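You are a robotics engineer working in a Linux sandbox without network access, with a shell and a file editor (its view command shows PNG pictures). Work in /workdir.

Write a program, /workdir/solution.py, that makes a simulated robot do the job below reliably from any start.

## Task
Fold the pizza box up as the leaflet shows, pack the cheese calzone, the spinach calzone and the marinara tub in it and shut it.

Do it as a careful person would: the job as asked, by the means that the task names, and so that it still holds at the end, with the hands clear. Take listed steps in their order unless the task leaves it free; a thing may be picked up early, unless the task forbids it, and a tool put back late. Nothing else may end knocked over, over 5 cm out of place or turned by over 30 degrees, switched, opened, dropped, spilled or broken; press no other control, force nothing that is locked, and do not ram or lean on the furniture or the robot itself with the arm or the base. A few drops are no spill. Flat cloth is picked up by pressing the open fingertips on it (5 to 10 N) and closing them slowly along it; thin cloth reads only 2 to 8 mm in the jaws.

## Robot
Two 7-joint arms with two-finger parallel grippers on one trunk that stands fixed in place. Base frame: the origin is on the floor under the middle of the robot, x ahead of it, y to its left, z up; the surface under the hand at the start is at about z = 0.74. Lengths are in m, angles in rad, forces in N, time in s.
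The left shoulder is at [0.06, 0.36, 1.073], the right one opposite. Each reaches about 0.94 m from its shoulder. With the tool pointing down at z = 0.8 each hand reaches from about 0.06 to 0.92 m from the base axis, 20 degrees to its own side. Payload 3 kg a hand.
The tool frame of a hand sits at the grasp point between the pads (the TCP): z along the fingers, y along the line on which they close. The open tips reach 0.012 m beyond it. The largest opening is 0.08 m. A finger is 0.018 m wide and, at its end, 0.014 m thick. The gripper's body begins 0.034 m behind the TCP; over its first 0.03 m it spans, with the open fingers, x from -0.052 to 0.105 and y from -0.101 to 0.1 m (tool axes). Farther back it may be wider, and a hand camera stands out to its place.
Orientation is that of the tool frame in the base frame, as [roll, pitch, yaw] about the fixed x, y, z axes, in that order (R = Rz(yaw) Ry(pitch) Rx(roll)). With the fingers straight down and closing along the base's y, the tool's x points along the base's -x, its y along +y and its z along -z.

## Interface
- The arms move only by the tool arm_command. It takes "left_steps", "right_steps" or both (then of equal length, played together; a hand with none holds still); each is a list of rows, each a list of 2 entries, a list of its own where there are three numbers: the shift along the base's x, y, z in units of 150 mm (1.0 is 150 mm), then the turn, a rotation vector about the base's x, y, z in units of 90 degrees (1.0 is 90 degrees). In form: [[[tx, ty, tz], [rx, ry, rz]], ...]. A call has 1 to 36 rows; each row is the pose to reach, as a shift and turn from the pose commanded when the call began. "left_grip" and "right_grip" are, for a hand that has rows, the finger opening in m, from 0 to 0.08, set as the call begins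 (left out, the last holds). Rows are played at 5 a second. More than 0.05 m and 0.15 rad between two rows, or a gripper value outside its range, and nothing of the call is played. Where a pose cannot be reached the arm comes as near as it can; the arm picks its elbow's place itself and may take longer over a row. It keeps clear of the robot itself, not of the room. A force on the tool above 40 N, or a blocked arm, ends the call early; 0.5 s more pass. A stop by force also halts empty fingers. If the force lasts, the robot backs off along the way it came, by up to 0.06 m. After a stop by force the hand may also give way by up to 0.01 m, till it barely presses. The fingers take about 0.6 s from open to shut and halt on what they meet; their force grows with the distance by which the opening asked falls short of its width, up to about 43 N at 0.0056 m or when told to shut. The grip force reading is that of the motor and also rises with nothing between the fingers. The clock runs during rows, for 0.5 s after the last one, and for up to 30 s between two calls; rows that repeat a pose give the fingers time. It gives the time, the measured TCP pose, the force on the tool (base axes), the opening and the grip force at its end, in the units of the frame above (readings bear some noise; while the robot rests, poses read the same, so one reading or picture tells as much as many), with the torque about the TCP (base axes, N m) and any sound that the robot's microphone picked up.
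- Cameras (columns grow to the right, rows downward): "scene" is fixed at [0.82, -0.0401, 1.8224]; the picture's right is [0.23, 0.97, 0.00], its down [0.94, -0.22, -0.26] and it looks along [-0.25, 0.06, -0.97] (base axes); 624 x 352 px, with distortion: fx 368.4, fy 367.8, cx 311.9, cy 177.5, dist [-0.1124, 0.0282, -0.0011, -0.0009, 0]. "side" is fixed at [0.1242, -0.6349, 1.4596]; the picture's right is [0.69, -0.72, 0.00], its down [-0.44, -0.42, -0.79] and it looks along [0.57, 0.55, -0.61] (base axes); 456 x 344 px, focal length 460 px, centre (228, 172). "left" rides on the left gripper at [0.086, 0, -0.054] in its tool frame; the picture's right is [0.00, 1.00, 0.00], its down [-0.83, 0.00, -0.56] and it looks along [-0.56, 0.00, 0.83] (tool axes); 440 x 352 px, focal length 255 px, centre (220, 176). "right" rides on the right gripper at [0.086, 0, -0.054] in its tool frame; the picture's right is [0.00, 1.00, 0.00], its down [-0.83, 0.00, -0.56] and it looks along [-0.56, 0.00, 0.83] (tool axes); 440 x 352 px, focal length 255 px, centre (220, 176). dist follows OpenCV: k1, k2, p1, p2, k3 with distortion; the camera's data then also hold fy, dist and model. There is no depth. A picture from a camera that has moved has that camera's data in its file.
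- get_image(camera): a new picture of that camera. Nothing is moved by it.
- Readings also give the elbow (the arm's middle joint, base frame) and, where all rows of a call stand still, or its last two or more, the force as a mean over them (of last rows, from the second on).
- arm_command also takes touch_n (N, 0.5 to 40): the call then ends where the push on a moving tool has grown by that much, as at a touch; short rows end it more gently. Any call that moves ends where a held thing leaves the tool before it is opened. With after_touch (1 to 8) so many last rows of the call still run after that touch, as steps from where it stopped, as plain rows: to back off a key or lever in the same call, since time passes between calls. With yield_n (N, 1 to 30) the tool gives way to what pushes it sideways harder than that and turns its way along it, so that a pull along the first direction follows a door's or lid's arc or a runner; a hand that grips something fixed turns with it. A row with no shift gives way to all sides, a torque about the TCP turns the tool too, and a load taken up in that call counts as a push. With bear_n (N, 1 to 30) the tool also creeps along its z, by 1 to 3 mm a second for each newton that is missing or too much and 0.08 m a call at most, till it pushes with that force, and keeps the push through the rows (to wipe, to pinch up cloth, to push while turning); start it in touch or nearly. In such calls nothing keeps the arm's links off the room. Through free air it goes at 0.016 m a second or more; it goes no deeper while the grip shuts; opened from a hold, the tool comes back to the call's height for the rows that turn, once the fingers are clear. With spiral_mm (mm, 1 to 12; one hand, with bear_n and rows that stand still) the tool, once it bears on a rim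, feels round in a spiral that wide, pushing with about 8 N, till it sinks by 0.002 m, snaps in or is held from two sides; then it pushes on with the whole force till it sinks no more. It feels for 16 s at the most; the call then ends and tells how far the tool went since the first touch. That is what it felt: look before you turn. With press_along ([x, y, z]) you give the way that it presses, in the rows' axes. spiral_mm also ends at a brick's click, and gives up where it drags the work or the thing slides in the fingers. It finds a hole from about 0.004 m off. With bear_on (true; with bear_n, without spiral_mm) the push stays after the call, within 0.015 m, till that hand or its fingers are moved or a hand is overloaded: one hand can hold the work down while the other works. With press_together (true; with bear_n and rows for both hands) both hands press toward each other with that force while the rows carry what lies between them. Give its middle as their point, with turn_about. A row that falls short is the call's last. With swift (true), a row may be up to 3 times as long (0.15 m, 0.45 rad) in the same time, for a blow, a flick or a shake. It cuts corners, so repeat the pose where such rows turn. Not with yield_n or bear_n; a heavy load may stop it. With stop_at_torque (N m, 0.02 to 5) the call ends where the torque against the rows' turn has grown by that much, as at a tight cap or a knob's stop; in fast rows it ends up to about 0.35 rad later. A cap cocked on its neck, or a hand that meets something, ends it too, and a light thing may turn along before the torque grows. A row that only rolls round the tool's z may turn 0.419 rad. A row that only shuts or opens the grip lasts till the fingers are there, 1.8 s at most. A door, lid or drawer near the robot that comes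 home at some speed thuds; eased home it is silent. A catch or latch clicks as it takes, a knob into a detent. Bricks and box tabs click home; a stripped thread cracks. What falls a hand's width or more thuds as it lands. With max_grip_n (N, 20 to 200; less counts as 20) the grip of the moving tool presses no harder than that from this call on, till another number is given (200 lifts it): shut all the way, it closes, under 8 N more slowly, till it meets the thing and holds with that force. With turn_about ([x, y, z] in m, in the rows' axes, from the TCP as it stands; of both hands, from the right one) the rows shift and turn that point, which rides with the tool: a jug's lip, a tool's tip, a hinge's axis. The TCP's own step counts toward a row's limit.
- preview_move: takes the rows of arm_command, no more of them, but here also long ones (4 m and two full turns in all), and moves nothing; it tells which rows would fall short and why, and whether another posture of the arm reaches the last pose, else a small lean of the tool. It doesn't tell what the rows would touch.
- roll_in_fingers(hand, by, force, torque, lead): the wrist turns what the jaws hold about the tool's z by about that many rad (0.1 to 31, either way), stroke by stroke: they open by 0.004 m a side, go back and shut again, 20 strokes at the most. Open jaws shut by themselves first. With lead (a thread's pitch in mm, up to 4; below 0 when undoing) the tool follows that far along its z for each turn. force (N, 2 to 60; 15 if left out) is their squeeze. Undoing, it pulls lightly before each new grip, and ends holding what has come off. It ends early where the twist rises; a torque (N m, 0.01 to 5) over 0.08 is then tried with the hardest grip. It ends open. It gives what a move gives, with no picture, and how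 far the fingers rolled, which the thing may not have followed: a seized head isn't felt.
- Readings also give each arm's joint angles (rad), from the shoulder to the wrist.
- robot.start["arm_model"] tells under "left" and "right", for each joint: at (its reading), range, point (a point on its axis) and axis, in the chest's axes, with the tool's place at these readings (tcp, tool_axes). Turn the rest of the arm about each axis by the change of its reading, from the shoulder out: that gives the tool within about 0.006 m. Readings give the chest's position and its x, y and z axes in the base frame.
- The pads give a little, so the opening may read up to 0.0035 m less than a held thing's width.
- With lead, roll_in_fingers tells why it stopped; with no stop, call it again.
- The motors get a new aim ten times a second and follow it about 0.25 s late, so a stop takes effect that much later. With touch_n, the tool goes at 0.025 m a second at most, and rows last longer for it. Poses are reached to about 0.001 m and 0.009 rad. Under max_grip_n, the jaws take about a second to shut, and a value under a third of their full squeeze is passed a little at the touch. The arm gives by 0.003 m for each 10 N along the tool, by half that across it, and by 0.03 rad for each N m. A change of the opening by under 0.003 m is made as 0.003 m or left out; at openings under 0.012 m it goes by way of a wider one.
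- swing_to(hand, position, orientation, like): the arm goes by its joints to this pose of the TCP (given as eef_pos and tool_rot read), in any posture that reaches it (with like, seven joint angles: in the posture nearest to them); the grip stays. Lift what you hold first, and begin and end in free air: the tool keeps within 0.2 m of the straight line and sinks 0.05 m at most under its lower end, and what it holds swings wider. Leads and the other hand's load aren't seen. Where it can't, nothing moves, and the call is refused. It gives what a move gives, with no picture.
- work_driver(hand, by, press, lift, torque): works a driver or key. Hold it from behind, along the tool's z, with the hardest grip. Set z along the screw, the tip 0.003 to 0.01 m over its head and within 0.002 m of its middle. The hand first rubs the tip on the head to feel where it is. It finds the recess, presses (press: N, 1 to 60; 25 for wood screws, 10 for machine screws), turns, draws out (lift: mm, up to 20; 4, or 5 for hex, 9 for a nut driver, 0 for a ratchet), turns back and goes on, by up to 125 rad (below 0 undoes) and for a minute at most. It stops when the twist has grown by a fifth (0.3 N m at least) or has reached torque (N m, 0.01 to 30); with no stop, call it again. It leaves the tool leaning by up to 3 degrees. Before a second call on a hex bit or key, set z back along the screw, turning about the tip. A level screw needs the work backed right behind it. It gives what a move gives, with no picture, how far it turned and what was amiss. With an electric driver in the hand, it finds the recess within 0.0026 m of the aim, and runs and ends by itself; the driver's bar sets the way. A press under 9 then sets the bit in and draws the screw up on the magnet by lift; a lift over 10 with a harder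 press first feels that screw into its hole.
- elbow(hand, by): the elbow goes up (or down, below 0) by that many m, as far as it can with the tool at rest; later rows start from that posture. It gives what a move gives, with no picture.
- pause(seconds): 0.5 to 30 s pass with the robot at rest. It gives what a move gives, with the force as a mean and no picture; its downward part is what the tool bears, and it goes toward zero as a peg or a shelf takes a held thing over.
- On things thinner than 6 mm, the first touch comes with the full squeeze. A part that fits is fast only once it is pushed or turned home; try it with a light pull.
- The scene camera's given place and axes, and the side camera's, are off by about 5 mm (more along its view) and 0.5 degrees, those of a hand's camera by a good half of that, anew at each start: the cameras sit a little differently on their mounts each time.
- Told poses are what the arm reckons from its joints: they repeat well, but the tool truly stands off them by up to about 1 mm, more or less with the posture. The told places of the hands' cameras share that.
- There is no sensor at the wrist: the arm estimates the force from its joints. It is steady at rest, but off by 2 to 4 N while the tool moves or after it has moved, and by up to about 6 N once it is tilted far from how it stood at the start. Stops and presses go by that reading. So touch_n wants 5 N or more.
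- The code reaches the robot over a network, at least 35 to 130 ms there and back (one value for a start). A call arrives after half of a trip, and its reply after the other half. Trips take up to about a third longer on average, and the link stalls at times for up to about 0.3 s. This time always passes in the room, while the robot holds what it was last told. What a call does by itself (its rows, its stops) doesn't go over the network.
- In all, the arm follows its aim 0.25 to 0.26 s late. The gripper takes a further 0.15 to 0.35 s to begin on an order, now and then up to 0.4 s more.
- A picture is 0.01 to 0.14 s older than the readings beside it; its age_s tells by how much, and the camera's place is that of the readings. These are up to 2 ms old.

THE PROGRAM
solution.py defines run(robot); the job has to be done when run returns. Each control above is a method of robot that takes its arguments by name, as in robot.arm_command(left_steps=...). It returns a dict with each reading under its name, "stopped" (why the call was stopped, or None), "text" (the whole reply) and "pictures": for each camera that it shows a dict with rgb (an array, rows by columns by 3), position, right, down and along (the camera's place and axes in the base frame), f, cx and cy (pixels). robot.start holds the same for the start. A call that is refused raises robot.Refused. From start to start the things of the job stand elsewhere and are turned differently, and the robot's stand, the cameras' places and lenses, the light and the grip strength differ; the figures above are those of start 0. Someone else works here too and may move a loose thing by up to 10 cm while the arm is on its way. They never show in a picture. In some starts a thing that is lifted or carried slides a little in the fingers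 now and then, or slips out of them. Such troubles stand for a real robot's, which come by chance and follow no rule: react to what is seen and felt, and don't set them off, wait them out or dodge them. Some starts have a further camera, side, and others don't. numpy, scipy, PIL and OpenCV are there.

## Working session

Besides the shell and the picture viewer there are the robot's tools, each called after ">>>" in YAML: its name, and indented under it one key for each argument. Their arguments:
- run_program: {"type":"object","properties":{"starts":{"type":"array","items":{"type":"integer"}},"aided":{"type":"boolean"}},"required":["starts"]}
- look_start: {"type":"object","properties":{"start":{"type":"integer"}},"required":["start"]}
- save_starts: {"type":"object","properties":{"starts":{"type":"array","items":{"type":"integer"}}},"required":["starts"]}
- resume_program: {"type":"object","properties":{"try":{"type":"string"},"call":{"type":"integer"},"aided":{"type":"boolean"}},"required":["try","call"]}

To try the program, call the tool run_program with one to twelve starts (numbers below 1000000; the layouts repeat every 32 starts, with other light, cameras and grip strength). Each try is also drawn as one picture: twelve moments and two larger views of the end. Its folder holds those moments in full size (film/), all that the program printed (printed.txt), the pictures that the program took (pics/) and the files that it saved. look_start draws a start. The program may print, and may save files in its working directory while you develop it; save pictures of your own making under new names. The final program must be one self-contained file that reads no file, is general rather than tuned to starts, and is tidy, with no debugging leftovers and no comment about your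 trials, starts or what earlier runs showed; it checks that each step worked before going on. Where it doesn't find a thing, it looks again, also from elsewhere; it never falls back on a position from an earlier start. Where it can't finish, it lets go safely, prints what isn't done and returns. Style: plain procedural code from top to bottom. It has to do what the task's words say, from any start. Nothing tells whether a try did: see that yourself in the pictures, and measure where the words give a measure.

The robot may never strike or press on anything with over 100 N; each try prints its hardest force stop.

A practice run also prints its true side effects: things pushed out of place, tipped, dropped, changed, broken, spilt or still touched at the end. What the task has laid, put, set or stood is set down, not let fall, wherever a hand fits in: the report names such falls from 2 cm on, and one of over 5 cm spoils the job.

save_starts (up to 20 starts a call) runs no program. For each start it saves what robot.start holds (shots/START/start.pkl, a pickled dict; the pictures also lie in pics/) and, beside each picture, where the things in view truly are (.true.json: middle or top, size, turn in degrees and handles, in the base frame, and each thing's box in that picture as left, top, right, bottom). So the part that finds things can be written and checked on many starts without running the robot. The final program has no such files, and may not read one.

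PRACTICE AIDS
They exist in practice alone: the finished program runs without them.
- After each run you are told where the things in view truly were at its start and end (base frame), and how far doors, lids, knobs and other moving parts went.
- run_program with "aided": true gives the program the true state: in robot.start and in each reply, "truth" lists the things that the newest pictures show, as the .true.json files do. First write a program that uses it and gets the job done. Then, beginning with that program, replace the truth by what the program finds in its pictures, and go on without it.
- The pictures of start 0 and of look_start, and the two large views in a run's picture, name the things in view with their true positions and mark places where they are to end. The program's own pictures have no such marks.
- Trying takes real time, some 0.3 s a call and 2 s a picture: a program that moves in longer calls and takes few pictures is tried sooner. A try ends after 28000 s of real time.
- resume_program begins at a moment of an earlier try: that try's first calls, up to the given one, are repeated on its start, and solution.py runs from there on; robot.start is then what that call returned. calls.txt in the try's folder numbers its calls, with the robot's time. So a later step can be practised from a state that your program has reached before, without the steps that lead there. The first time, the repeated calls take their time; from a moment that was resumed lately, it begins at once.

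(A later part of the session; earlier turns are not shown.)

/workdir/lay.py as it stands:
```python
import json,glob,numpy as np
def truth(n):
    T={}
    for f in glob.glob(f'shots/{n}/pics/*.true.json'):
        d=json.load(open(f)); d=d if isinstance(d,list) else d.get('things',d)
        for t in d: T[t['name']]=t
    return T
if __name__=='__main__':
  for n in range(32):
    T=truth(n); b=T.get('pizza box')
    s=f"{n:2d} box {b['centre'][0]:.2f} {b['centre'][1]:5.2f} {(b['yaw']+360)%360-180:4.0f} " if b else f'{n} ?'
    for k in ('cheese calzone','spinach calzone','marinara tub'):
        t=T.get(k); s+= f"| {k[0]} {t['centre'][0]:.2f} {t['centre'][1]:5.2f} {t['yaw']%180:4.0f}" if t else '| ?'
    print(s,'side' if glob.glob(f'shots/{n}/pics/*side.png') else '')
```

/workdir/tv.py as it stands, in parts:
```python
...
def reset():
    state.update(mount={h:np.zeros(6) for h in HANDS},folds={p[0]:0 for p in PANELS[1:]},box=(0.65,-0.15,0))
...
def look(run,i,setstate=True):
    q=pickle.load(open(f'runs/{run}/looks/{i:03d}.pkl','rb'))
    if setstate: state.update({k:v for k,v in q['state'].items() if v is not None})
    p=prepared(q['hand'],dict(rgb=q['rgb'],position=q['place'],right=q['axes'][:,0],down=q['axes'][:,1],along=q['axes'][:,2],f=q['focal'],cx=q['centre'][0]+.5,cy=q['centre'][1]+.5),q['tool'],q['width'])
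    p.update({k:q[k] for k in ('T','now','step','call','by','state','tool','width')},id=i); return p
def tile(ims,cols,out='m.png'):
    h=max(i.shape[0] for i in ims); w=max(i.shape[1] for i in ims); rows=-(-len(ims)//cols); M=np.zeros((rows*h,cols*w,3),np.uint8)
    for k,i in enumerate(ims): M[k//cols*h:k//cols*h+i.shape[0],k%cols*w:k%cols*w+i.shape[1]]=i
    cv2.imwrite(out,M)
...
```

```bash
cd /workdir; cat src/c_table.py | sed -n 18,75p; cat src/d_look.py; grep "STEP 1 " runs/068*/log.txt runs/067*/log.txt | cut -c1-140
```

```text
def on_table(margin=0.0):
    return (PLAN[..., 0] > state['edge'] + margin) & (PLAN[..., 1] < state['end'] - margin)


def table_borders(picture):
    """The x of the table's near edge and the y of its left end, from a picture taken above its left part."""
    colour, seen = plan_view(picture, 0)
    grey = seen & (np.ptp(colour, axis=2) < 0.2 * colour.mean(axis=2))
    table = grey & (colour.min(axis=2) < 1.5 * np.percentile(colour.min(axis=2)[grey], 40))
    beyond = seen & ~grey

    def border(table, beyond, places):
        depth = 8
        outer, inner = (cv2.blur(mask.astype(np.float32), (1, depth), anchor=(0, anchor))
                        for mask, anchor in ((beyond, depth - 1), (table, 0)))
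        crossing = outer * inner
        row = np.argmax(crossing.sum(axis=1))
        columns = crossing[row] > 0.5
        if columns.sum() < 70:
            return None
        return places[row - depth] + (places[1] - places[0]) * (
            np.median(beyond[row - depth:row + depth, columns].sum(axis=0)) - 0.5)

    edge = border(table, beyond, PLAN[:, 0, 0])
    end = border(table.T[::-1], (seen & ~table).T[::-1] & (PLAN[0, ::-1, 1:] > picture['place'][1]), PLAN[0, ::-1, 1])
    return edge, PLAN[..., 1][table].max() if end is None else end


def find_calzones(picture, height):
    """Golden-brown patches of the right size. The yaw runs along one, with its straight side to the left."""
    colour, seen = plan_view(picture, height)
    red, green, blue = np.moveaxis(colour, 2, 0)
    golden = seen & on_table(0.004) & (red - blue > 0.22 * (red + blue)) & (green - blue > 0.25 * (red - blue))
    golden = cv2.morphologyEx(golden.astype(np.uint8), cv2.MORPH_CLOSE, np.ones((3, 3), np.uint8))
    golden = cv2.morphologyEx(golden, cv2.MORPH_OPEN, np.ones((3, 3), np.uint8))
    count, labels = cv2.connectedComponents(golden)
    rim = cv2.dilate((~seen).astype(np.uint8), np.ones((5, 5), np.uint8)) > 0
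    found = []
    for label in range(1, count):
        cells = PLAN[labels == label]
        if not 2000e-6 < len(cells) * CELL ** 2 < 6000e-6 or rim[labels == label].any():
            continue
        middle = cells.mean(axis=0)
        along = np.linalg.svd(cells - middle, full_matrices=False)[2][0]
        axes = np.array([along, (-along[1], along[0])])
        local = (cells - middle) @ axes.T
        low, high = np.percentile(local, (0.5, 99.5), axis=0)
        if 0.08 < high[0] - low[0] < 0.13:
            way = along * np.sign(np.mean(local[:, 0] ** 2 * local[:, 1]))
            found.append(dict(kind='calzone', at=middle + (low + high) / 2 @ axes,
                              yaw=np.degrees(np.arctan2(way[1], way[0]))))
    return found


def find_tub(picture, height):
    """A white disc of the lid's size, ringed by a darker ground or by the tub's own red wall."""
    colour, seen = plan_view(picture, height)

# ---------------------------------------------------------------- looking around

FOOD_VIEWS = [('left', (0.60, 0.22), 0.48, 0, 2), ('left', (0.76, 0.14), 0.45, 0, 18),
              ('right', (0.72, -0.15), 0.48, 0, 14), ('left', (0.62, 0.05), 0.42, -60, 12),
              ('left', (0.72, 0.32), 0.40, 0, 14), ('right', (0.60, -0.10), 0.42, 50, 12)]


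def table_view(hand, spot, distance, heading, slant):
    return view(hand, vec(*spot, TABLE_Z), distance, heading, slant)


def accept_box(guess, measure=()):
    state['box'] = guess['x'] / 1000, guess['y'] / 1000, wrap(guess['yaw'])
    state['folds'].update({name: guess[name] for name in measure})


def locate_box(hand, folds=None, shapes=({},)):
    """Find the box again and read the angles of some folds; each is given with the angle that it should have.

    shapes lists the ways in which the box may stand, each as the angles that differ from the known ones."""
    measure = dict(folds or {})
    if state['folds']['back wall'] > 15:        # the raised back wall sags under the lid, so it is read every time
        measure.setdefault('back wall', round(state['folds']['back wall']))
    sideways = 70 * SIDE_OF[hand]
    if 'back wall' in measure:
        target = (0, -110, 60) if state['folds']['lid'] < 30 else (0, -20, 80)
        distance, views = 0.42, ((sideways / 3, 8), (sideways * 1.2, 30))
    else:
        target, distance, views = (0, 0, 20), 0.34, ((0, 22), (sideways, 18))
    for farther in (0, 0.1):
        pictures = [view(hand, box_point(target), distance + farther, heading, slant) for heading, slant in views]
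        fits = [(*fit_box(pictures, measure, 120 + 1000 * farther, 45, shape), shape) for shape in shapes]
        guess, share, shape = max(fits, key=lambda fit: fit[1])
        if share > 0.55:
            accept_box(guess, [*measure, *shape])
            return pictures
    raise Setback('the box is not to be seen')


def look_at_lid():
    """Find the box again, whether its lid is shut, is held ajar by its wings or has sprung open."""
    locate_box('left', {'back wall': 90, 'lid': 90}, [
        {'back wall': back, 'lid': lid, 'lid flap': flap, **both('lid wing', wings), **both('back ear', 88)}
        for back, lid, flap, wings in ((90, 91, 88, 88), (90, 58, 60, 87), (50, 35, 65, 62), (25, 5, 60, 58))])


def calibrate_cameras():
    """Find how each hand's camera sits on its mount, from three views of the flat blank."""
    x, y, yaw = state['box']
    guess = {'x': x * 1000, 'y': y * 1000, 'yaw': yaw}
    for hand in HANDS:
        side = SIDE_OF[hand]
        pictures = [view(hand, vec(min(x, 0.64), max(y, -0.2) - side * beside, TABLE_Z), distance, side * heading, slant)
                    for beside, distance, heading, slant in ((0.03, 0.42, 0, 8), (0.0, 0.30, 80, 20), (0.08, 0.30, -50, 12))]
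        guess, share = fit_box(pictures, (), 120, 30)
        offsets = {(hand, k): state['mount'][hand][k] for k in range(6)}
        spreads = {'x': 20, 'y': 20, 'yaw': 5, **{(hand, k): 4 if k < 3 else 0.4 for k in range(6)}}
        guess, share = fit_outline(pictures, {**guess, **offsets}, spreads)
        if share < 0.7:
            raise Setback('the views of the blank do not agree')
        state['mount'][hand] = vec(*[guess[name] for name in offsets])
        accept_box(guess)


def gather_food(pictures):
    """List the food in these pictures, each thing from the picture taken most nearly above it."""
    food = []
    for item in sorted((item for picture in pictures for item in find_food(picture)), key=lambda item: item['range']):
        alike = sum(other['kind'] == item['kind'] for other in food)
        if alike < FOOD[item['kind']]['count'] and all(np.linalg.norm(item['at'] - other['at']) > 0.035 for other in food):
            food.append(item)
    state['food'] = food
    return len(food) == sum(kind['count'] for kind in FOOD.values())


def find_all_food(pictures=()):
    """Look from one place after another till all the food has been seen."""
    pictures = list(pictures)
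    for place in FOOD_VIEWS:
        if gather_food(pictures):
            return
        pictures.append(table_view(*place))
    if not gather_food(pictures):
        raise Setback('not all of the food is to be seen')


def survey():
    """Find the blank, the table's borders, the leaflet and the food."""
    pictures = [table_view(*place) for place in FOOD_VIEWS[:3]]
    state['box'] = 0.65, -0.15, 0
    guess, share = fit_box(pictures, (), 240, 180)
    if share < 0.4:
        guess, share = fit_box([table_view('right', (0.6, y), 0.5, 0, 4) for y in (-0.35, -0.1)], (), 300, 180)
    if share < 0.4:
        raise Setback('the blank is not to be seen')
    accept_box(guess)
    calibrate_cameras()
    edge, end = table_borders(pictures[0])
    if edge is None:
        edge, end = table_borders(table_view('left', (0.52, 0.25), 0.5, 0, 0))
    if edge is None:
        raise Setback("the table's edge is not to be seen")
    state['edge'], state['end'] = edge, end
    state['leaflet'] = leaflet_heights(pictures[1:])
    find_all_food(pictures)

runs/068_start11/log.txt:==== STEP 1 call 33 t=64.9 cpu=15: move the food out of the way edge 0.4990 end 0.399 mount {'left': array([-0.1, -
runs/068_start14/log.txt:==== STEP 1 call 33 t=64.4 cpu=15: move the food out of the way edge 0.4510 end 0.447 mount {'left': array([-1. ,  
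runs/068_start17/log.txt:==== STEP 1 call 33 t=65.8 cpu=15: move the food out of the way edge 0.4510 end 0.545 mount {'left': array([ 3.6,  
runs/068_start18/log.txt:==== STEP 1 call 33 t=65.7 cpu=16: move the food out of the way edge 0.4530 end 0.497 mount {'left': array([-1.4,  
runs/068_start20/log.txt:==== STEP 1 call 33 t=66.0 cpu=15: move the food out of the way edge 0.5510 end 0.499 mount {'left': array([-2.3, -
runs/068_start22/log.txt:==== STEP 1 call 33 t=66.2 cpu=16: move the food out of the way edge 0.5010 end 0.499 mount {'left': array([ 0.2, -
runs/068_start23/log.txt:==== STEP 1 call 33 t=67.2 cpu=15: move the food out of the way edge 0.4530 end 0.349 mount {'left': array([ 1.1, -
runs/068_start25/log.txt:==== STEP 1 call 33 t=65.0 cpu=15: move the food out of the way edge 0.4510 end 0.497 mount {'left': array([-0.6,  
runs/068_start28/log.txt:==== STEP 1 call 33 t=68.2 cpu=15: move the food out of the way edge 0.4510 end 0.447 mount {'left': array([ 1.8, -
runs/068_start29/log.txt:==== STEP 1 call 33 t=67.7 cpu=15: move the food out of the way edge 0.4510 end 0.447 mount {'left': array([-3.7, -
runs/067_start2/log.txt:==== STEP 1 call 39 t=83.0 cpu=28: move the food out of the way edge 0.4530 end 0.397 mount {'left': array([-0. , -2
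runs/067_start3/log.txt:==== STEP 1 call 33 t=66.0 cpu=16: move the food out of the way edge 0.5010 end 0.449 mount {'left': array([ 2.7,  2
runs/067_start5/log.txt:==== STEP 1 call 33 t=68.2 cpu=17: move the food out of the way edge 0.5010 end 0.545 mount {'left': array([-2. , -1
runs/067_start56/log.txt:==== STEP 1 call 33 t=67.4 cpu=17: move the food out of the way edge 0.4510 end 0.347 mount {'left': array([-3.7, -
runs/067_start8/log.txt:==== STEP 1 call 33 t=67.1 cpu=16: move the food out of the way edge 0.4510 end 0.497 mount {'left': array([-1.4,  0
runs/067_start9/log.txt:==== STEP 1 call 33 t=65.6 cpu=17: move the food out of the way edge 0.4510 end 0.447 mount {'left': array([-1.7,  0
```

```bash
cd /workdir && grep -n "STEP 14" runs/068_start14/log.txt; awk '/STEP 14/{f=1} f' runs/068_start14/log.txt | cut -c1-330; python3 t9.py 2>/dev/null | grep "068" ; cat t6.py
```

```text
452:==== STEP 14 call 557 t=1271.8 cpu=59: tuck the wings into the box 
==== STEP 14 call 557 t=1271.8 cpu=59: tuck the wings into the box 
[558] travel:271<tuck_wings:1463 SW L(-157.0 -284.3 185.2) F(-1.0 0.2 0.4) op80.0/0.1
[559] travel:271<tuck_wings:1463 SW R(156.4 -284.4 185.3) F(0.0 -0.5 -0.9) op59.6/0.1
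[560] swing:1458<tuck_wings:1464  L(-111.5 -284.3 65.9) F(-1.3 -0.7 1.7) op0.0/18.5 R(112.2 -284.2 66.2) F(1.8 -0.4 0.7) op0.0/18.9
[561] swing:1458<tuck_wings:1465  L(-83.6 -279.6 70.0) F(-8.3 -0.6 -1.8) op3.2/1.6 R(84.2 -279.6 70.8) F(6.2 -0.4 -1.3) op0.0/18.7 stopped in row 8 (left hand): the force on the tool passed its limit at 41 N (the readings are from after the stop); the commanded
PRINT Setback: stopped in row 8 (left hand): the force on the tool passed its limit at 41 N (the readings are from after the stop); the commanded pose is now the measured one
[562] withdraw:1513<attempt:1534  L(-83.3 -279.7 70.3) F(-3.3 -0.7 -1.8) op23.2/0.1
[563] withdraw:1513<attempt:1534  R(84.4 -279.5 71.3) F(2.2 0.2 -0.9) op0.0/18.6
[564] withdraw:1516<attempt:1534  L(-161.5 -279.0 87.9) F(-0.6 -0.8 1.1) op23.6/0.1
[565] withdraw:1516<attempt:1534  R(162.0 -278.5 86.9) F(-0.4 -0.6 -0.7) op0.0/19.0
[566] travel:267<park:285  L(-161.9 -278.8 180.3) F(-1.2 -0.8 0.2) op23.6/0.1
[567] travel:271<park:285 SW L(-501.5 -181.6 309.8) F(1.4 0.0 -0.8) op23.6/0.1
[568] travel:267<park:285  R(162.7 -278.9 180.9) F(-0.8 -3.2 -1.0) op0.0/18.6
[569] travel:271<park:285 SW R(598.1 -177.6 310.4) F(-1.1 -1.0 -0.9) op0.0/18.9
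[570] travel:271<view:341 SW L(3.0 -103.9 397.6) F(-0.5 -0.1 1.0) op23.6/0.1
[571] view:343<locate_box:690  L(2.8 -103.7 397.7) F(-0.4 0.2 1.0) op79.6/0.2
[574] travel:271<view:341 SW L(-119.4 -122.7 375.8) F(-0.0 0.2 -0.1) op79.6/0.0
FIT [55, 56] share 0.80 at (602.6 -2.7 -90.6) err (3.4 -2.7 0.4) {'back wall': (90, 27.2), 'lid': (89, -1.7)} TRUE {'right lid wing': 67.5, 'left lid wing': 65.6}
FIT [55, 56] share 0.24 at (726.3 -4.3 -90.9) err (127.1 -4.3 0.1) {'back wall': (71, 27.2), 'lid': (87, -1.7)} TRUE {'right lid wing': 67.5, 'left lid wing': 65.6}
FIT [55, 56] share 0.61 at (602.1 -2.4 -90.8) err (2.9 -2.5 0.2) {'back wall': (3, 27.2), 'lid': (34, -1.7)} TRUE {'right lid wing': 67.5, 'left lid wing': 65.6}
FIT [55, 56] share 0.76 at (600.7 -2.4 -90.8) err (1.5 -2.4 0.2) {'back wall': (26, 27.2), 'lid': (0, -1.7)} TRUE {'right lid wing': 67.5, 'left lid wing': 65.6}
==== STEP 15 call 577 t=1314.8 cpu=69: tuck the flap in and shut the lid 
[578] withdraw:1513<run:1716  L(-118.4 -125.8 375.7) F(-0.1 -0.1 0.0) op79.6/0.1
[579] withdraw:1513<run:1716  R(599.6 -175.7 310.1) F(-0.3 -1.7 0.5) op0.0/18.9
[580] travel:271<park:285 SW L(-500.7 -188.6 309.8) F(-0.1 1.1 0.9) op79.6/0.0
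PRINT The box is folded, packed and shut.
068_start11  ch along  -2.9 across  -0.3 flip  1 tw    1 z 16.4 45.5/6.7 | 45.5/6.6
068_start11  ch along  -1.4 across   0.1 flip  1 tw    2 z 17.0 45.8/5.3 | 45.8/5.2
068_start14  ch along   1.6 across  -0.2 flip -1 tw   -1 z 16.4 45.6/6.1 | 45.6/6.4
068_start14  ch along  -0.7 across  -1.6 flip  1 tw   -0 z 16.5 45.6/6.8 | 45.6/6.5
068_start17  ch along  -0.5 across  -0.5 flip -1 tw    0 z 16.5 45.5/3.7 | 45.5/4.0
068_start18  ch along  -0.5 across  -1.1 flip  1 tw   -1 z 16.8 45.5/8.6 | 45.5/8.6
068_start18  ch along  -1.3 across  -0.9 flip  1 tw   -0 z 16.7 45.5/6.2 | 45.5/6.6
068_start20  ch along   1.2 across  -0.8 flip -1 tw   -0 z 16.4 45.5/6.2 | 45.5/5.6
068_start22  ch along   0.1 across  -0.8 flip -1 tw    1 z 16.5 45.4/6.9 | 45.4/7.4
068_start23  ch along  -0.8 across  -0.3 flip -1 tw    1 z 20.6 45.8/4.1 | 45.8/4.3
068_start23  ch along   0.6 across   0.3 flip -1 tw    1 z 16.5 45.6/5.1 | 45.6/5.5
068_start25  ch along   1.4 across  -0.1 flip -1 tw    1 z 17.0 45.6/5.3 | 45.6/5.9
068_start25  ch along  -0.2 across  -0.6 flip -1 tw    1 z 16.3 45.6/4.1 | 45.6/4.6
068_start28  ch along  -1.2 across  -0.4 flip  1 tw    0 z 16.8 45.9/3.0 | 45.9/3.3
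068_start29  ch along  -0.4 across  -0.9 flip -1 tw   -0 z 17.0 45.6/5.3 | 45.6/4.5
068_start11  sp along  -3.1 across  -0.9 flip  1 tw    1 z 16.4 44.0/7.4 | 44.0/7.1
068_start14  sp along  -1.4 across  -0.6 flip  1 tw   -0 z 16.3 45.2/2.6 | 45.2/2.2
068_start14  sp along   0.4 across   0.1 flip -1 tw   -1 z 16.8 44.4/4.1 | 44.4/4.6
068_start17  sp along   0.5 across  -0.6 flip -1 tw   -1 z 16.6 44.9/2.4 | 44.9/2.5
068_start17  sp along   1.6 across   0.6 flip -1 tw   -1 z 16.7 45.2/2.0 47.2/0.1 | 44.6/3.3
068_start17  sp along  -0.1 across  -0.2 flip -1 tw   14 z 16.4 47.2/8.7 | 47.2/8.7
068_start17  sp along   1.3 across  -0.7 flip -1 tw   -0 z 16.6 44.9/2.7 | 44.9/2.3
068_start18  sp along   0.6 across  -1.1 flip -1 tw   -0 z 16.5 44.4/0.3 47.7/0.0 | 43.7/3.5
068_start22  sp along  -0.2 across   0.1 flip  1 tw   -1 z 15.7 44.0/0.1 45.9/0.1 52.1/0.1 | 42.0/3.2
068_start23  sp along   0.2 across  -1.3 flip -1 tw    1 z 16.8 44.8/3.3 | 44.8/2.8
068_start23  sp along   0.9 across  -0.9 flip -1 tw   -5 z 16.4 44.8/3.4 | 44.8/2.8
068_start25  sp along   0.9 across   1.7 flip -1 tw    0 z 20.1 44.5/4.3 | 44.5/4.3
068_start25  sp along   0.7 across   1.0 flip -1 tw    1 z 16.5 40.1/20.4 45.9/0.1 53.0/0.1 | 39.4/4.0
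068_start28  sp along  -1.3 across  -0.3 flip  1 tw    1 z 16.8 45.0/2.2 | 45.0/2.3
068_start28  sp along  -1.3 across  -1.0 flip  1 tw   -0 z 16.8 41.5/18.3 45.9/0.0 | 43.7/2.7
068_start29  sp along  -0.2 across  -1.2 flip -1 tw    2 z 16.3 44.8/3.3 | 44.8/4.4
068_start29  sp along  -1.3 across  -0.8 flip  1 tw   -0 z 15.9 44.0/6.0 | 44.0/6.3
exec(open('tv.py').read())
run=sys.argv[1]; ids=[int(a) for a in sys.argv[2:]]
reset(); state['edge']=0.5; state['end']=0.45
ims=[]
for i in ids:
    p=look(run,i); state.setdefault('edge',0.5)
    ims.append(foodview(p,1.2))
tile(ims,3)
```

```bash
cd /workdir && grep -n "squeeze" runs/068_start25/log.txt | cut -c1-200 | tail -40; cat tv.py; grep -n "FIT" runs/068_start14/log.txt | tail -12 | cut -c1-260
```

```text
26:[42] squeeze:901<carry:956  L(-192.3 193.7 17.0) F(-0.7 1.3 0.8) op55.1/0.1
27:[43] squeeze:902<carry:956  L(-192.3 193.7 17.0) F(-0.4 1.2 0.9) op46.9/0.1
28:[44] squeeze:903<carry:956  L(-192.3 193.7 17.0) F(-0.4 1.8 1.1) op45.6/5.3
43:[62] squeeze:901<carry:956  L(-75.2 235.3 20.1) F(-0.6 0.8 2.8) op54.7/0.0
44:[63] squeeze:902<carry:956  L(-75.2 235.3 20.1) F(-0.6 0.8 2.7) op46.6/0.8
45:[64] squeeze:903<carry:956  L(-75.2 235.3 20.1) F(-0.8 0.9 2.7) op44.5/4.3
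60:[82] squeeze:901<carry:956  L(128.6 295.8 24.0) F(0.5 0.3 2.0) op62.9/0.2
61:[83] squeeze:902<carry:956  L(128.6 295.8 23.9) F(0.5 0.2 2.0) op54.7/0.1
62:[84] squeeze:903<carry:956  L(128.6 295.8 24.0) F(0.7 0.2 1.9) op52.4/17.6
395:[489] squeeze:901<carry:956  L(-287.0 48.8 16.5) F(0.4 -0.6 1.0) op55.8/0.1
396:[490] squeeze:902<carry:956  L(-287.0 48.8 16.5) F(0.4 -0.5 0.8) op47.6/0.0
397:[491] squeeze:903<carry:956  L(-287.1 48.8 16.5) F(-0.0 -0.4 0.8) op40.1/20.4 stopped in row 4 (left hand): the held thing left the tool; the commanded pose is now the measured one
398:[493] squeeze:901<carry:956  L(-287.0 48.8 16.5) F(0.2 -0.0 1.1) op54.1/0.1
399:[494] squeeze:902<carry:956  L(-287.0 48.8 16.5) F(-0.0 -0.2 0.9) op45.9/0.1
400:[495] squeeze:903<carry:956  L(-287.1 48.8 16.5) F(-0.0 -0.2 0.8) op43.2/1.0
401:[497] squeeze:901<carry:956  L(-287.1 48.8 16.5) F(0.1 -0.3 0.8) op53.0/0.1
402:[498] squeeze:902<carry:956  L(-287.0 48.8 16.5) F(0.0 0.0 0.8) op45.2/0.1
403:[499] squeeze:903<carry:956  L(-287.1 48.8 16.5) F(-0.2 -0.3 0.9) op42.8/2.1
404:[501] squeeze:901<carry:956  L(-287.0 48.8 16.5) F(0.1 -0.0 0.8) op52.7/0.0
405:[502] squeeze:902<carry:956  L(-287.0 48.8 16.6) F(0.1 -0.0 0.9) op44.9/0.2
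406:[503] squeeze:903<carry:956  L(-287.1 48.7 16.4) F(0.0 0.0 0.7) op38.1/23.0 stopped in row 5 (left hand): the held thing left the tool; the commanded pose is now the measured one
407:[505] squeeze:901<carry:956  L(-287.0 48.7 16.5) F(-0.0 -0.2 0.8) op51.7/0.1
408:[506] squeeze:902<carry:956  L(-287.0 48.7 16.5) F(0.3 -0.3 0.7) op43.5/0.2
409:[507] squeeze:903<carry:956  L(-287.0 48.6 16.3) F(0.2 -0.3 0.6) op40.5/0.3
410:[509] squeeze:901<carry:956  L(-287.0 48.7 16.3) F(-0.0 -0.1 0.7) op49.6/0.1
411:[510] squeeze:902<carry:956  L(-287.0 48.7 16.3) F(-0.0 -0.3 1.0) op41.5/0.0
412:[511] squeeze:903<carry:956  L(-287.0 48.7 16.3) F(0.1 -0.1 0.8) op39.4/3.3
435:[540] squeeze:901<carry:956  L(-289.6 -82.6 16.3) F(-0.4 -0.1 1.8) op55.8/0.0
436:[541] squeeze:902<carry:956  L(-289.6 -82.6 16.3) F(-0.6 -0.1 1.9) op47.6/0.0
437:[542] squeeze:903<carry:956  L(-289.6 -82.6 16.3) F(-0.5 0.0 1.9) op45.6/4.1
460:[571] squeeze:901<carry:956  L(-295.3 211.4 23.8) F(-0.8 0.1 0.6) op61.5/0.1
461:[572] squeeze:902<carry:956  L(-295.3 211.4 23.8) F(-0.9 0.1 0.7) op56.8/0.0
462:[573] squeeze:903<carry:956  L(-295.2 211.4 23.8) F(-0.7 0.2 0.7) op52.4/18.0
import sys,time,pickle,json,glob
exec(open('src/a_base.py').read()); exec(open('src/b_vision.py').read()); exec(open('src/c_table.py').read())
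from lay import truth
np.set_printoptions(precision=1,suppress=True,linewidth=160)
def draw(pic,g,sc=2):
    im=cv2.resize(pic['rgb'][:,:,::-1].astype(np.uint8),None,fx=sc,fy=sc,interpolation=cv2.INTER_CUBIC)
    sl=box_slabs(g); w,n=silhouette(pic,sl); px=project(pic,w@np.vstack(sl)); m,f,s=edge_offsets(pic,px,n,2)
    for p,mm,ff,ss in zip(px,m,f,s):
        if ss: cv2.circle(im,tuple(int(v*16) for v in (p+.5)*sc-.5),20,(0,255,0) if ff and abs(mm)<0.6 else (0,255,255) if ff and abs(mm)<1.2 else (0,0,255),-1,cv2.LINE_AA,4)
    c,_=cv2.findContours((pic['free']<.5).astype(np.uint8),cv2.RETR_LIST,cv2.CHAIN_APPROX_SIMPLE); cv2.drawContours(im,[(x*sc).astype(np.int32) for x in c],-1,(255,0,0),1)
    return im
def reset():
    state.update(mount={h:np.zeros(6) for h in HANDS},folds={p[0]:0 for p in PANELS[1:]},box=(0.65,-0.15,0))
def startpic(n,h):
    s=pickle.load(open(f'shots/{n}/start.pkl','rb')); state['reply']=s
    return prepared(h,s['pictures'][h],measured(h),opening(h))
def look(run,i,setstate=True):
    q=pickle.load(open(f'runs/{run}/looks/{i:03d}.pkl','rb'))
    if setstate: state.update({k:v for k,v in q['state'].items() if v is not None})
    p=prepared(q['hand'],dict(rgb=q['rgb'],position=q['place'],right=q['axes'][:,0],down=q['axes'][:,1],along=q['axes'][:,2],f=q['focal'],cx=q['centre'][0]+.5,cy=q['centre'][1]+.5),q['tool'],q['width'])
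    p.update({k:q[k] for k in ('T','now','step','call','by','state','tool','width')},id=i); return p
def tile(ims,cols,out='m.png'):
    h=max(i.shape[0] for i in ims); w=max(i.shape[1] for i in ims); rows=-(-len(ims)//cols); M=np.zeros((rows*h,cols*w,3),np.uint8)
    for k,i in enumerate(ims): M[k//cols*h:k//cols*h+i.shape[0],k%cols*w:k%cols*w+i.shape[1]]=i
    cv2.imwrite(out,M)
def foodview(p,sc=1.5):
    im=cv2.resize(p['rgb'][:,:,::-1].astype(np.uint8),None,fx=sc,fy=sc,interpolation=cv2.INTER_CUBIC)
    P=lambda x:tuple(int(v) for v in (project(p,np.array(x))+.5)*sc)
    for it in find_food(p):
        z=TABLE_Z+(.012 if it['kind']=='calzone' else .029); d=np.array(cos_sin(it['yaw']))*(.052 if it['kind']=='calzone' else .027)
        cv2.line(im,P([*(it['at']-d),z]),P([*(it['at']+d),z]),(0,255,0),1); cv2.circle(im,P([*it['at'],z]),3,(0,255,0),1)
    for k,t in p['T'].items():
        if k in p['now'] and ('calz' in k or 'tub' in k): cv2.circle(im,P([*t['centre'][:2],TABLE_Z+(.012 if 'calz' in k else .029)]),2,(255,0,0),-1)
    cv2.putText(im,f"{p['id']} {p['by'][0]} c{p['call']}",(3,14),0,.5,(0,255,255),1); return im
329:FIT [35, 36] share 0.92 at (525.7 -91.5 -19.4) err (0.3 1.2 -0.4) {'back wall': (35, 34.7), 'lid flap': (62, 60.7)} TRUE {'inner wall': 94.5, 'wall top': 84.7}
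347:FIT [37, 38] share 0.87 at (600.1 -1.4 -90.2) err (1.9 -1.4 -0.2) {'back wall': (29, 29.0)} TRUE {}
364:FIT [39, 40] share 0.88 at (600.6 -2.2 -90.2) err (1.4 -1.2 -0.2) {'right lid wing': (54, 54.7), 'left lid wing': (57, 55.4), 'back wall': (29, 29.0)} TRUE {}
368:FIT [41, 42] share 0.87 at (600.6 -2.6 -90.3) err (1.4 -1.6 -0.3) {'back wall': (29, 29.0)} TRUE {}
391:FIT [44, 45] share 0.86 at (600.2 -2.4 -90.2) err (1.0 -1.4 -0.2) {'back wall': (29, 29.0)} TRUE {}
404:FIT [47, 48] share 0.87 at (600.2 -2.2 -90.2) err (1.0 -1.2 -0.2) {'back wall': (29, 29.0)} TRUE {}
426:FIT [50, 51] share 0.86 at (600.9 -2.5 -90.2) err (1.7 -1.5 -0.2) {'back wall': (29, 29.0)} TRUE {}
450:FIT [53, 54] share 0.88 at (600.4 -2.6 -90.2) err (1.2 -1.6 -0.2) {'back wall': (29, 29.0)} TRUE {}
469:FIT [55, 56] share 0.80 at (602.6 -2.7 -90.6) err (3.4 -2.7 0.4) {'back wall': (90, 27.2), 'lid': (89, -1.7)} TRUE {'right lid wing': 67.5, 'left lid wing': 65.6}
470:FIT [55, 56] share 0.24 at (726.3 -4.3 -90.9) err (127.1 -4.3 0.1) {'back wall': (71, 27.2), 'lid': (87, -1.7)} TRUE {'right lid wing': 67.5, 'left lid wing': 65.6}
471:FIT [55, 56] share 0.61 at (602.1 -2.4 -90.8) err (2.9 -2.5 0.2) {'back wall': (3, 27.2), 'lid': (34, -1.7)} TRUE {'right lid wing': 67.5, 'left lid wing': 65.6}
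472:FIT [55, 56] share 0.76 at (600.7 -2.4 -90.8) err (1.5 -2.4 0.2) {'back wall': (26, 27.2), 'lid': (0, -1.7)} TRUE {'right lid wing': 67.5, 'left lid wing': 65.6}
```

```bash
cd /workdir && for r in 061_start56 062_start38 063_start38 064_start38 065_start38 066_start38; do echo == $r; cat runs/$r/printed.txt | tail -3 | cut -c1-200; ls runs/$r | tr '\n' ' '; echo; grep -o "op[0-9.]*/[0-9.]*" runs/$r/log.txt | sed 's/op//' | awk -F/ '$2>10{printf "%s/%s ",$1,$2}'; echo; grep XX runs/$r/log.txt | tail -1 | cut -c1-200; done
```

```text
== 061_start56
calls.txt film film.png log.txt looks pics printed.txt solution.py 
39.7/19.7 
XX cmd 41.6 42.3/1.9 42.3/2.0 42.3/1.4
== 062_start38
calls.txt film film.png log.txt printed.txt solution.py 
45.1/15.9 45.0/16.0 45.0/16.5 45.1/15.6 45.1/15.9 45.1/16.2 45.1/16.2 45.0/16.1 45.1/16.5 45.1/16.0 45.1/16.5 45.1/16.5 45.1/16.1 45.1/16.8 
XX lim5 45.6/5.8>45.6/5.7 45.6/5.7>45.6/5.7 45.6/5.6>45.6/5.5 45.6/5.2>45.6/5.3 45.6/4.9>45.6/5.4 45.6/5.6>45.6/5.2 45.6/5.2>45.6/5.0 45.1/16.8>45.6/5.4 45.6/5.4>45.6/5.4 45.6/5.4>45.6/5.5 45.6/5.5>45
== 063_start38
calls.txt film film.png log.txt printed.txt solution.py 
44.0/15.0 39.4/23.9 
XX lim 44.2/0>44.2/0 44.0/0>44.0/0 44.0/0>44.0/0 43.8/0>43.8/0 43.8/0>43.8/0 44.0/0>44.0/0 44.0/0>44.0/0 44.2/0>44.2/0 44.2/0>44.2/0 43.5/1>43.5/1 43.8/0>43.8/0 44.6/0>44.6/0 43.5/0>43.5/0 44.5/0>44.5
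== 064_start38
calls.txt film film.png log.txt printed.txt solution.py 
39.7/22.8 37.0/28.1 37.1/34.2 35.8/32.3 34.9/30.8 34.6/31.1 34.1/32.2 
XX {'M0': (6, 30), 'M1': (9, 60), 'M2': (2, 30)}
== 065_start38
calls.txt film film.png log.txt printed.txt solution.py 

XX events 0
== 066_start38
calls.txt film film.png log.txt printed.txt solution.py 
40.8/11.2 37.9/25.5 37.1/31.2 35.5/29.9 34.7/31.8 34.2/32.1 34.1/32.0 33.8/32.8 33.8/32.5 33.9/31.5 33.4/32.6 33.4/34.3 33.3/33.1 33.1/33.9 33.0/33.0 33.0/33.6 32.8/34.0 33.0/33.8 32.8/33.7 32.8/34.8 32.8/33.4 33.0/32.8 32.8/33.9 32.8/34.0 32.8/33.2 32.8/34.3 32.8/34.0 33.0/32.9 33.0/32.9 32.8/33.8 33.0/32.9 
XX 239 34.399999999999984
```

```bash
cd /workdir && python3 - <<'EOF'
exec(open('tv.py').read())
ims=[]
for r in ('068_start13','068_start26','068_start20'):
    for i in (1,10):
        reset(); p=look(r,i,False); im=cv2.resize(p['rgb'][:,:,::-1].astype(np.uint8),None,fx=1.2,fy=1.2); cv2.putText(im,r+' '+str(i),(3,14),0,.5,(0,255,255),1); ims.append(im)
tile([ims[k] for k in (0,2,4,1,3,5)],3)
EOF
```

```text
(no output)
```

View /workdir/m.png

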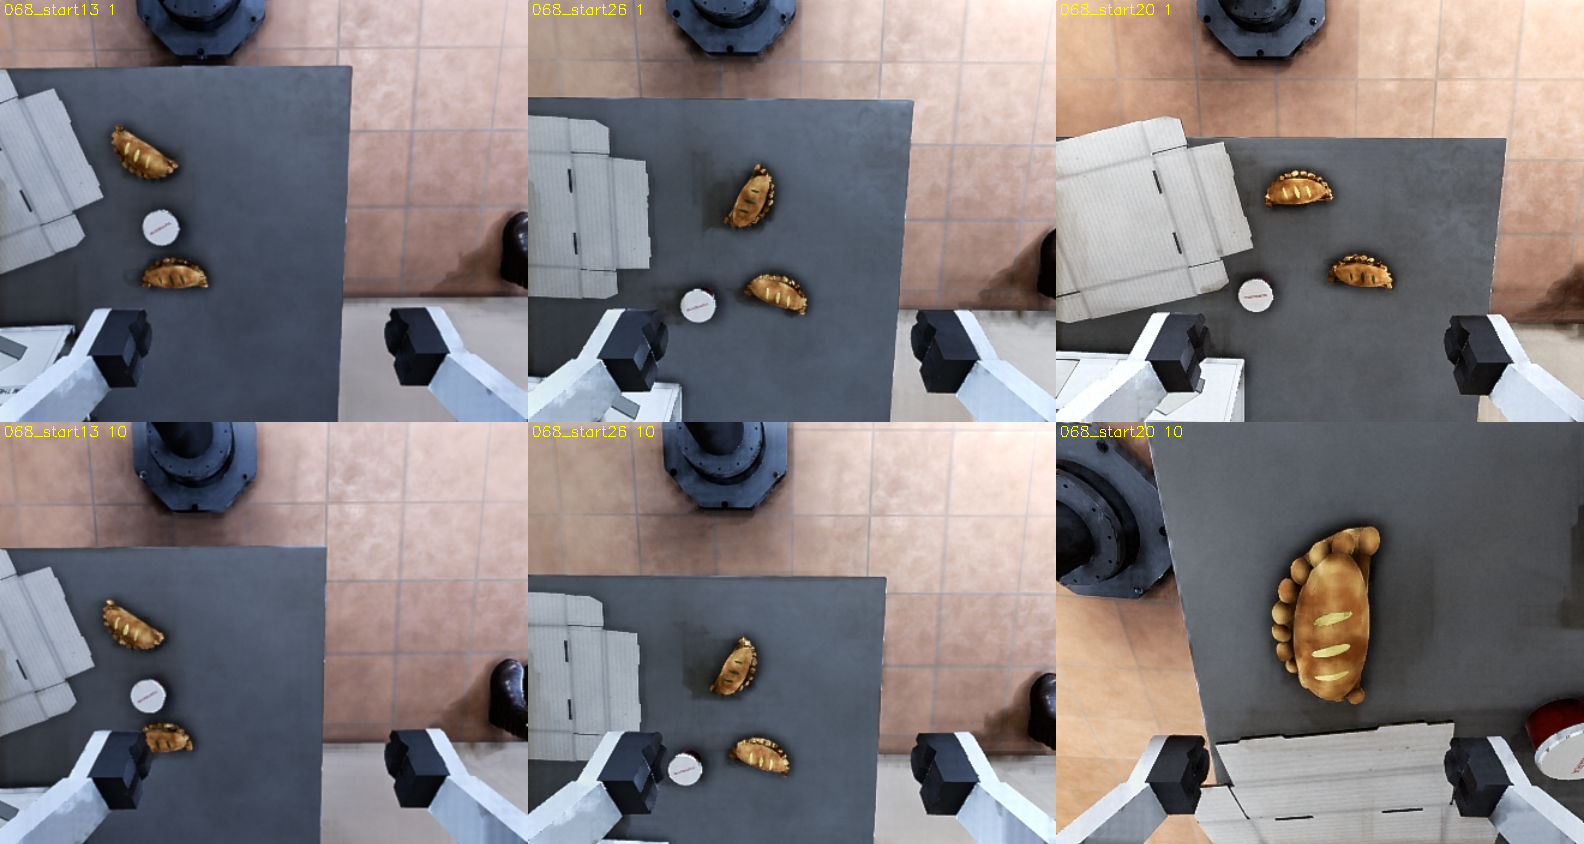

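```bash
cd /workdir && grep -h -o "edge 0.[0-9]* end 0.[0-9]*" runs/0[5-6]*/log.txt | awk '{printf "%.2f %.2f\n",$2,$4}' | sort | uniq -c; cat dry.py; cat dryall.py; awk '/STEP 3/{f=1} f' runs/068_start20/log.txt | cut -c1-300 | head -40
```

```text
      4 0.45 0.35
      2 0.45 0.40
      9 0.45 0.45
      3 0.45 0.50
      3 0.45 0.55
      1 0.50 0.35
      3 0.50 0.40
      3 0.50 0.45
      1 0.50 0.50
      2 0.50 0.55
      1 0.55 0.50
import sys,pickle,time
exec(open('main.py').read())
from lay import truth
np.set_printoptions(precision=2,suppress=True,linewidth=160)
import inspect
class Fake:
    class Refused(Exception): pass
    def __init__(s,n):
        s.start=pickle.load(open(f'shots/{n}/start.pkl','rb')); s.q={h:np.array(s.start[h+'_joint angles']) for h in HANDS}; s.w={h:.08 for h in HANDS}; s.calls=0; s.warn={}
    def rep(s,stop=None):
        s.calls+=1; r=dict(stopped=stop,text='')
        for h in HANDS:
            p,R=s.p[h]; r[h+'_eef_pos']=p; r[h+'_tool_rot']=Rotation.from_matrix(R).as_euler('xyz'); r[h+'_opening']=s.w[h]; r[h+'_finger_force']=6
        return r
    def chk(s,h,room):
        w=[f.function+':'+str(f.lineno) for f in inspect.stack(0)[2:9] if f.function not in('play','move','grip','<listcomp>','travel','view','approach')][0]
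        if room<0.15: s.warn[w,h]=min(s.warn.get((w,h),9),round(room,3))
        d=np.linalg.norm(backed(s.p['left'],207)[0]-backed(s.p['right'],207)[0])
        if d<0.19: s.warn[w,'wrists']=min(s.warn.get((w,'wrists'),9),round(d,3))
    def arm_command(s,**k):
        base=dict(s.p)
        for h in HANDS:
            if h+'_grip' in k: assert 0<=k[h+'_grip']<=0.08; s.w[h]=k[h+'_grip']
        for i in range(len(k.get('left_steps') or k['right_steps'])):
            for h in HANDS:
                if h+'_steps' in k:
                    t,r=k[h+'_steps'][i]; new=(base[h][0]+np.array(t)*.15,Rotation.from_rotvec(np.array(r)*np.pi/2).as_matrix()@base[h][1])
                    assert np.linalg.norm(new[0]-s.p[h][0])<0.05 and np.linalg.norm(rotation_between(new[1],s.p[h][1]))<0.15
                    s.p[h]=new; s.q[h],room=solve_arm(h,new,s.q[h]); s.chk(h,room)
        return s.rep('touch' if k.get('touch_n')==6 else None)
    def swing_to(s,hand,position,orientation,like):
        s.p[hand]=np.array(position),Rotation.from_euler('xyz',orientation).as_matrix(); s.q[hand],room=solve_arm(hand,s.p[hand],np.array(like)); s.chk(hand,room); return s.rep()
    def pause(s,seconds): return s.rep()
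EDGE={n:0.5 for n in (3,5,10,11,12,14,15,19,20,21,22)}
def setup(n,edge=None):
    r=Fake(n); state.update(robot=r,reply=r.start,clicks=0,load=None,mount={h:np.zeros(6) for h in HANDS},folds={p[0]:0 for p in PANELS[1:]})
    state['aim']={h:measured(h) for h in HANDS}; r.p=dict(state['aim']); T=truth(n); b=T['pizza box']
    state.update(box=(b['centre'][0],b['centre'][1],wrap(b['yaw']+180)),edge=edge or EDGE.get(n,.45),end=0.35,leaflet=np.zeros(PLAN.shape[:2]))
    state['food']=[dict(kind=k.split()[1],at=np.array(T[k]['centre'][:2]),yaw=(T[k]['yaw']+180)*('cal' in k)) for k in ('cheese calzone','spinach calzone','marinara tub')]
    return r
def snap(h): return None
def find_food(p): return [dict(i) for i in state['food']]
def gather_food(p): return len(p)>1
def fit_box(p,m,a,b,sh=None): x,y,w=state['box']; return dict(x=x*1000,y=y*1000,yaw=w,**state['folds']),1
def fit_outline(p,g,s): return g,1
def still_pinched(*a): pass
if __name__=='__main__':
  for n,e in ((27,.45),(21,.5)):
    r=setup(n,e); t=time.time()
    for v in FOOD_VIEWS: table_view(*v)
    calibrate_cameras()
    for what,step in job()[1:]:
        ok=step()
        if r.warn or not ok: print(n,what,ok,r.warn); r.warn={}
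    print(n,r.calls,time.time()-t)
exec(open('dry.py').read().split("if __name__")[0])
from multiprocessing import Pool
def look_at_lid():
    state['folds'].update({'back wall':90,'lid':91 if state.get('flap') else 58})
_tf=tuck_flap
def tuck_flap(): _tf(); state['flap']=1
def one(n):
    r=setup(n); state['flap']=0; out=[]
    for i,(what,step) in list(enumerate(job()))[1:]:
        state['clicks']=5
        if i==7:
            state['folds'].update({'front wall':90,'left side':89,'right side':89,'wall top':86,'inner wall':93}); continue
        try: ok=step()
        except Exception as x: ok=repr(x)
        w={k:float(v) for k,v in r.warn.items() if v<0.1 or k[1]=='wrists'}
        if w or ok is not True: out.append((i,ok,w))
        r.warn={}
    return n,out
with Pool(8) as p:
    for n,out in p.imap(one,range(32)): print(n,out)
==== STEP 3 call 133 t=254.3 cpu=30: fold up the left side 
[134] travel:271<take_side:1176 SW L(-140.7 -0.2 185.3) F(0.6 0.9 -2.1) op79.6/0.0
[135] take_side:1177<slide_blank:1097  L(-132.6 0.3 56.2) F(-1.4 -1.3 -2.1) op39.6/0.0
[136] approach:1136<take_side:1178  L(-113.6 0.3 31.0) F(-0.9 -2.3 -1.0) op39.6/0.0
[137] pinch:243<take_side:1179  L(-113.5 0.4 30.8) F(-0.9 -2.5 -1.0) op2.6/43.3
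[138] shift_box:1066<slide_blank:1098  L(-113.5 0.3 30.9) F(3.9 -3.5 -3.5) op2.6/43.0
[139] let_go:1143<slide_blank:1099  L(-113.6 0.2 30.9) F(2.5 -3.3 -3.3) op39.6/0.0
[140] let_go:1144<slide_blank:1099  L(-155.2 0.2 86.7) F(0.9 -1.4 -1.8) op39.6/0.1
[141] travel:267<view:341  L(-154.6 0.7 180.2) F(-0.2 -1.7 -4.8) op39.6/0.0
[142] travel:271<view:341 SW L(-45.7 -0.4 275.4) F(0.5 0.7 -2.9) op39.6/0.1
[143] view:343<locate_box:690  L(-45.6 -0.4 275.3) F(0.5 0.4 -3.2) op79.6/0.1
[146] travel:271<view:341 SW L(-9.7 25.3 277.9) F(0.0 -1.3 -2.6) op79.6/0.1
FIT [19, 20] share 0.94 at (602.5 -149.3 0.2) err (2.5 2.5 0.2) {} TRUE {}
[149] travel:271<take_side:1176 SW L(-141.1 39.8 185.4) F(0.6 -2.0 -1.7) op79.6/0.0
[150] take_side:1177<fold_left_side:1219  L(-131.9 40.0 55.3) F(0.7 -2.1 -2.6) op39.6/0.1
[151] approach:1136<take_side:1178  L(-112.6 40.6 30.6) F(-0.1 -2.0 -1.5) op39.6/0.0
[152] pinch:243<take_side:1179  L(-112.8 40.7 30.5) F(-0.1 -2.0 -1.4) op2.6/42.9
[153] fold_left_side:1219<fold_and_look:1549  L(-100.8 39.7 37.2) F(-0.6 -0.5 -1.8) op2.6/42.4
[154] fold_left_side:1220<fold_and_look:1549  L(-110.6 39.5 19.1) F(1.6 -2.0 -0.2) op2.6/42.9
[155] travel:271<fork_side:1163 SW R(100.0 -50.5 249.9) F(0.4 -0.2 -0.6) op80.0/0.1
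[156] fork_side:1164<fold_left_side:1222  R(125.1 -49.5 129.7) F(3.7 -0.6 -0.6) op67.0/0.1 right hand out of reach, approached as far as the arm can: row 6 (row 6: the arm is stretched; short by 0.009 m and 0.052 rad)
PRINT Setback: the right hand fell short
[157] withdraw:1513<attempt:1534  L(-110.5 40.0 18.1) F(1.6 -1.0 -1.1) op22.6/0.0
[158] withdraw:1513<attempt:1534  R(125.3 -49.5 130.0) F(1.7 -0.7 -1.3) op80.0/0.0
[159] withdraw:1516<attempt:1534  L(-156.5 40.4 83.7) F(1.3 -0.9 -5.1) op22.6/0.1
[160] withdraw:1516<attempt:1534  R(125.5 -50.2 132.0) F(0.2 -0.1 0.0) op80.0/0.0 right hand out of reach, approached as far as the arm can: row 1 (row 1: the arm is stretched; short by 0.038 m and 0.0 rad)
[161] travel:267<park:285  L(-156.4 40.6 179.8) F(-0.6 -1.3 -1.8) op22.6/0.2
[162] travel:271<park:285 SW L(-181.0 650.2 310.1) F(0.9 -1.4 -2.2) op22.6/0.0
[163] travel:267<park:285  R(123.3 -50.4 180.7) F(0.7 -1.2 -1.1) op80.0/0.1
[164] travel:271<park:285 SW R(-184.7 -450.7 310.2) F(0.3 -0.8 -0.8) op80.0/0.1
[165] travel:271<view:341 SW R(-45.5 0.8 275.6) F(1.6 1.1 1.2) op80.0/0.1
[168] travel:271<view:341 SW R(-9.8 -25.5 278.4) F(0.2 -0.1 0.4) op80.0/0.1
FIT [21, 22] share 0.75 at (604.6 -150.7 0.3) err (2.6 1.1 -0.7) {'left side': (0, 0.7)} TRUE {'right side': 59.7}
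[171] travel:271<park:285 SW R(-187.2 -448.6 309.7) F(1.3 1.1 0.4) op80.0/0.1
[172] travel:271<take_side:1176 SW L(-141.1 39.7 185.2) F(0.2 0.9 -0.9) op22.6/0.1
[173] take_side:1177<fold_left_side:1219  L(-132.0 40.0 56.9) F(-0.8 -2.3 -1.9) op39.6/0.0
[174] approach:1136<take_side:1178  L(-112.8 41.1 30.9) F(0.7 -2.7 -1.3) op39.6/0.0
[175] pinch:243<take_side:1179  L(-112.9 41.1 30.8) F(0.5 -2.6 -1.5) op2.6/43.7
[176] fold_left_side:1219<fold_and_look:1549  L(-100.8 39.9 37.3) F(-1.7 0.5 -1.6) op2.6/42.8
[177] fold_left_side:1220<fold_and_look:1549  L(-110.8 39.7 19.5) F(1.6 -1.2 0.8) op2.6/43.2
```

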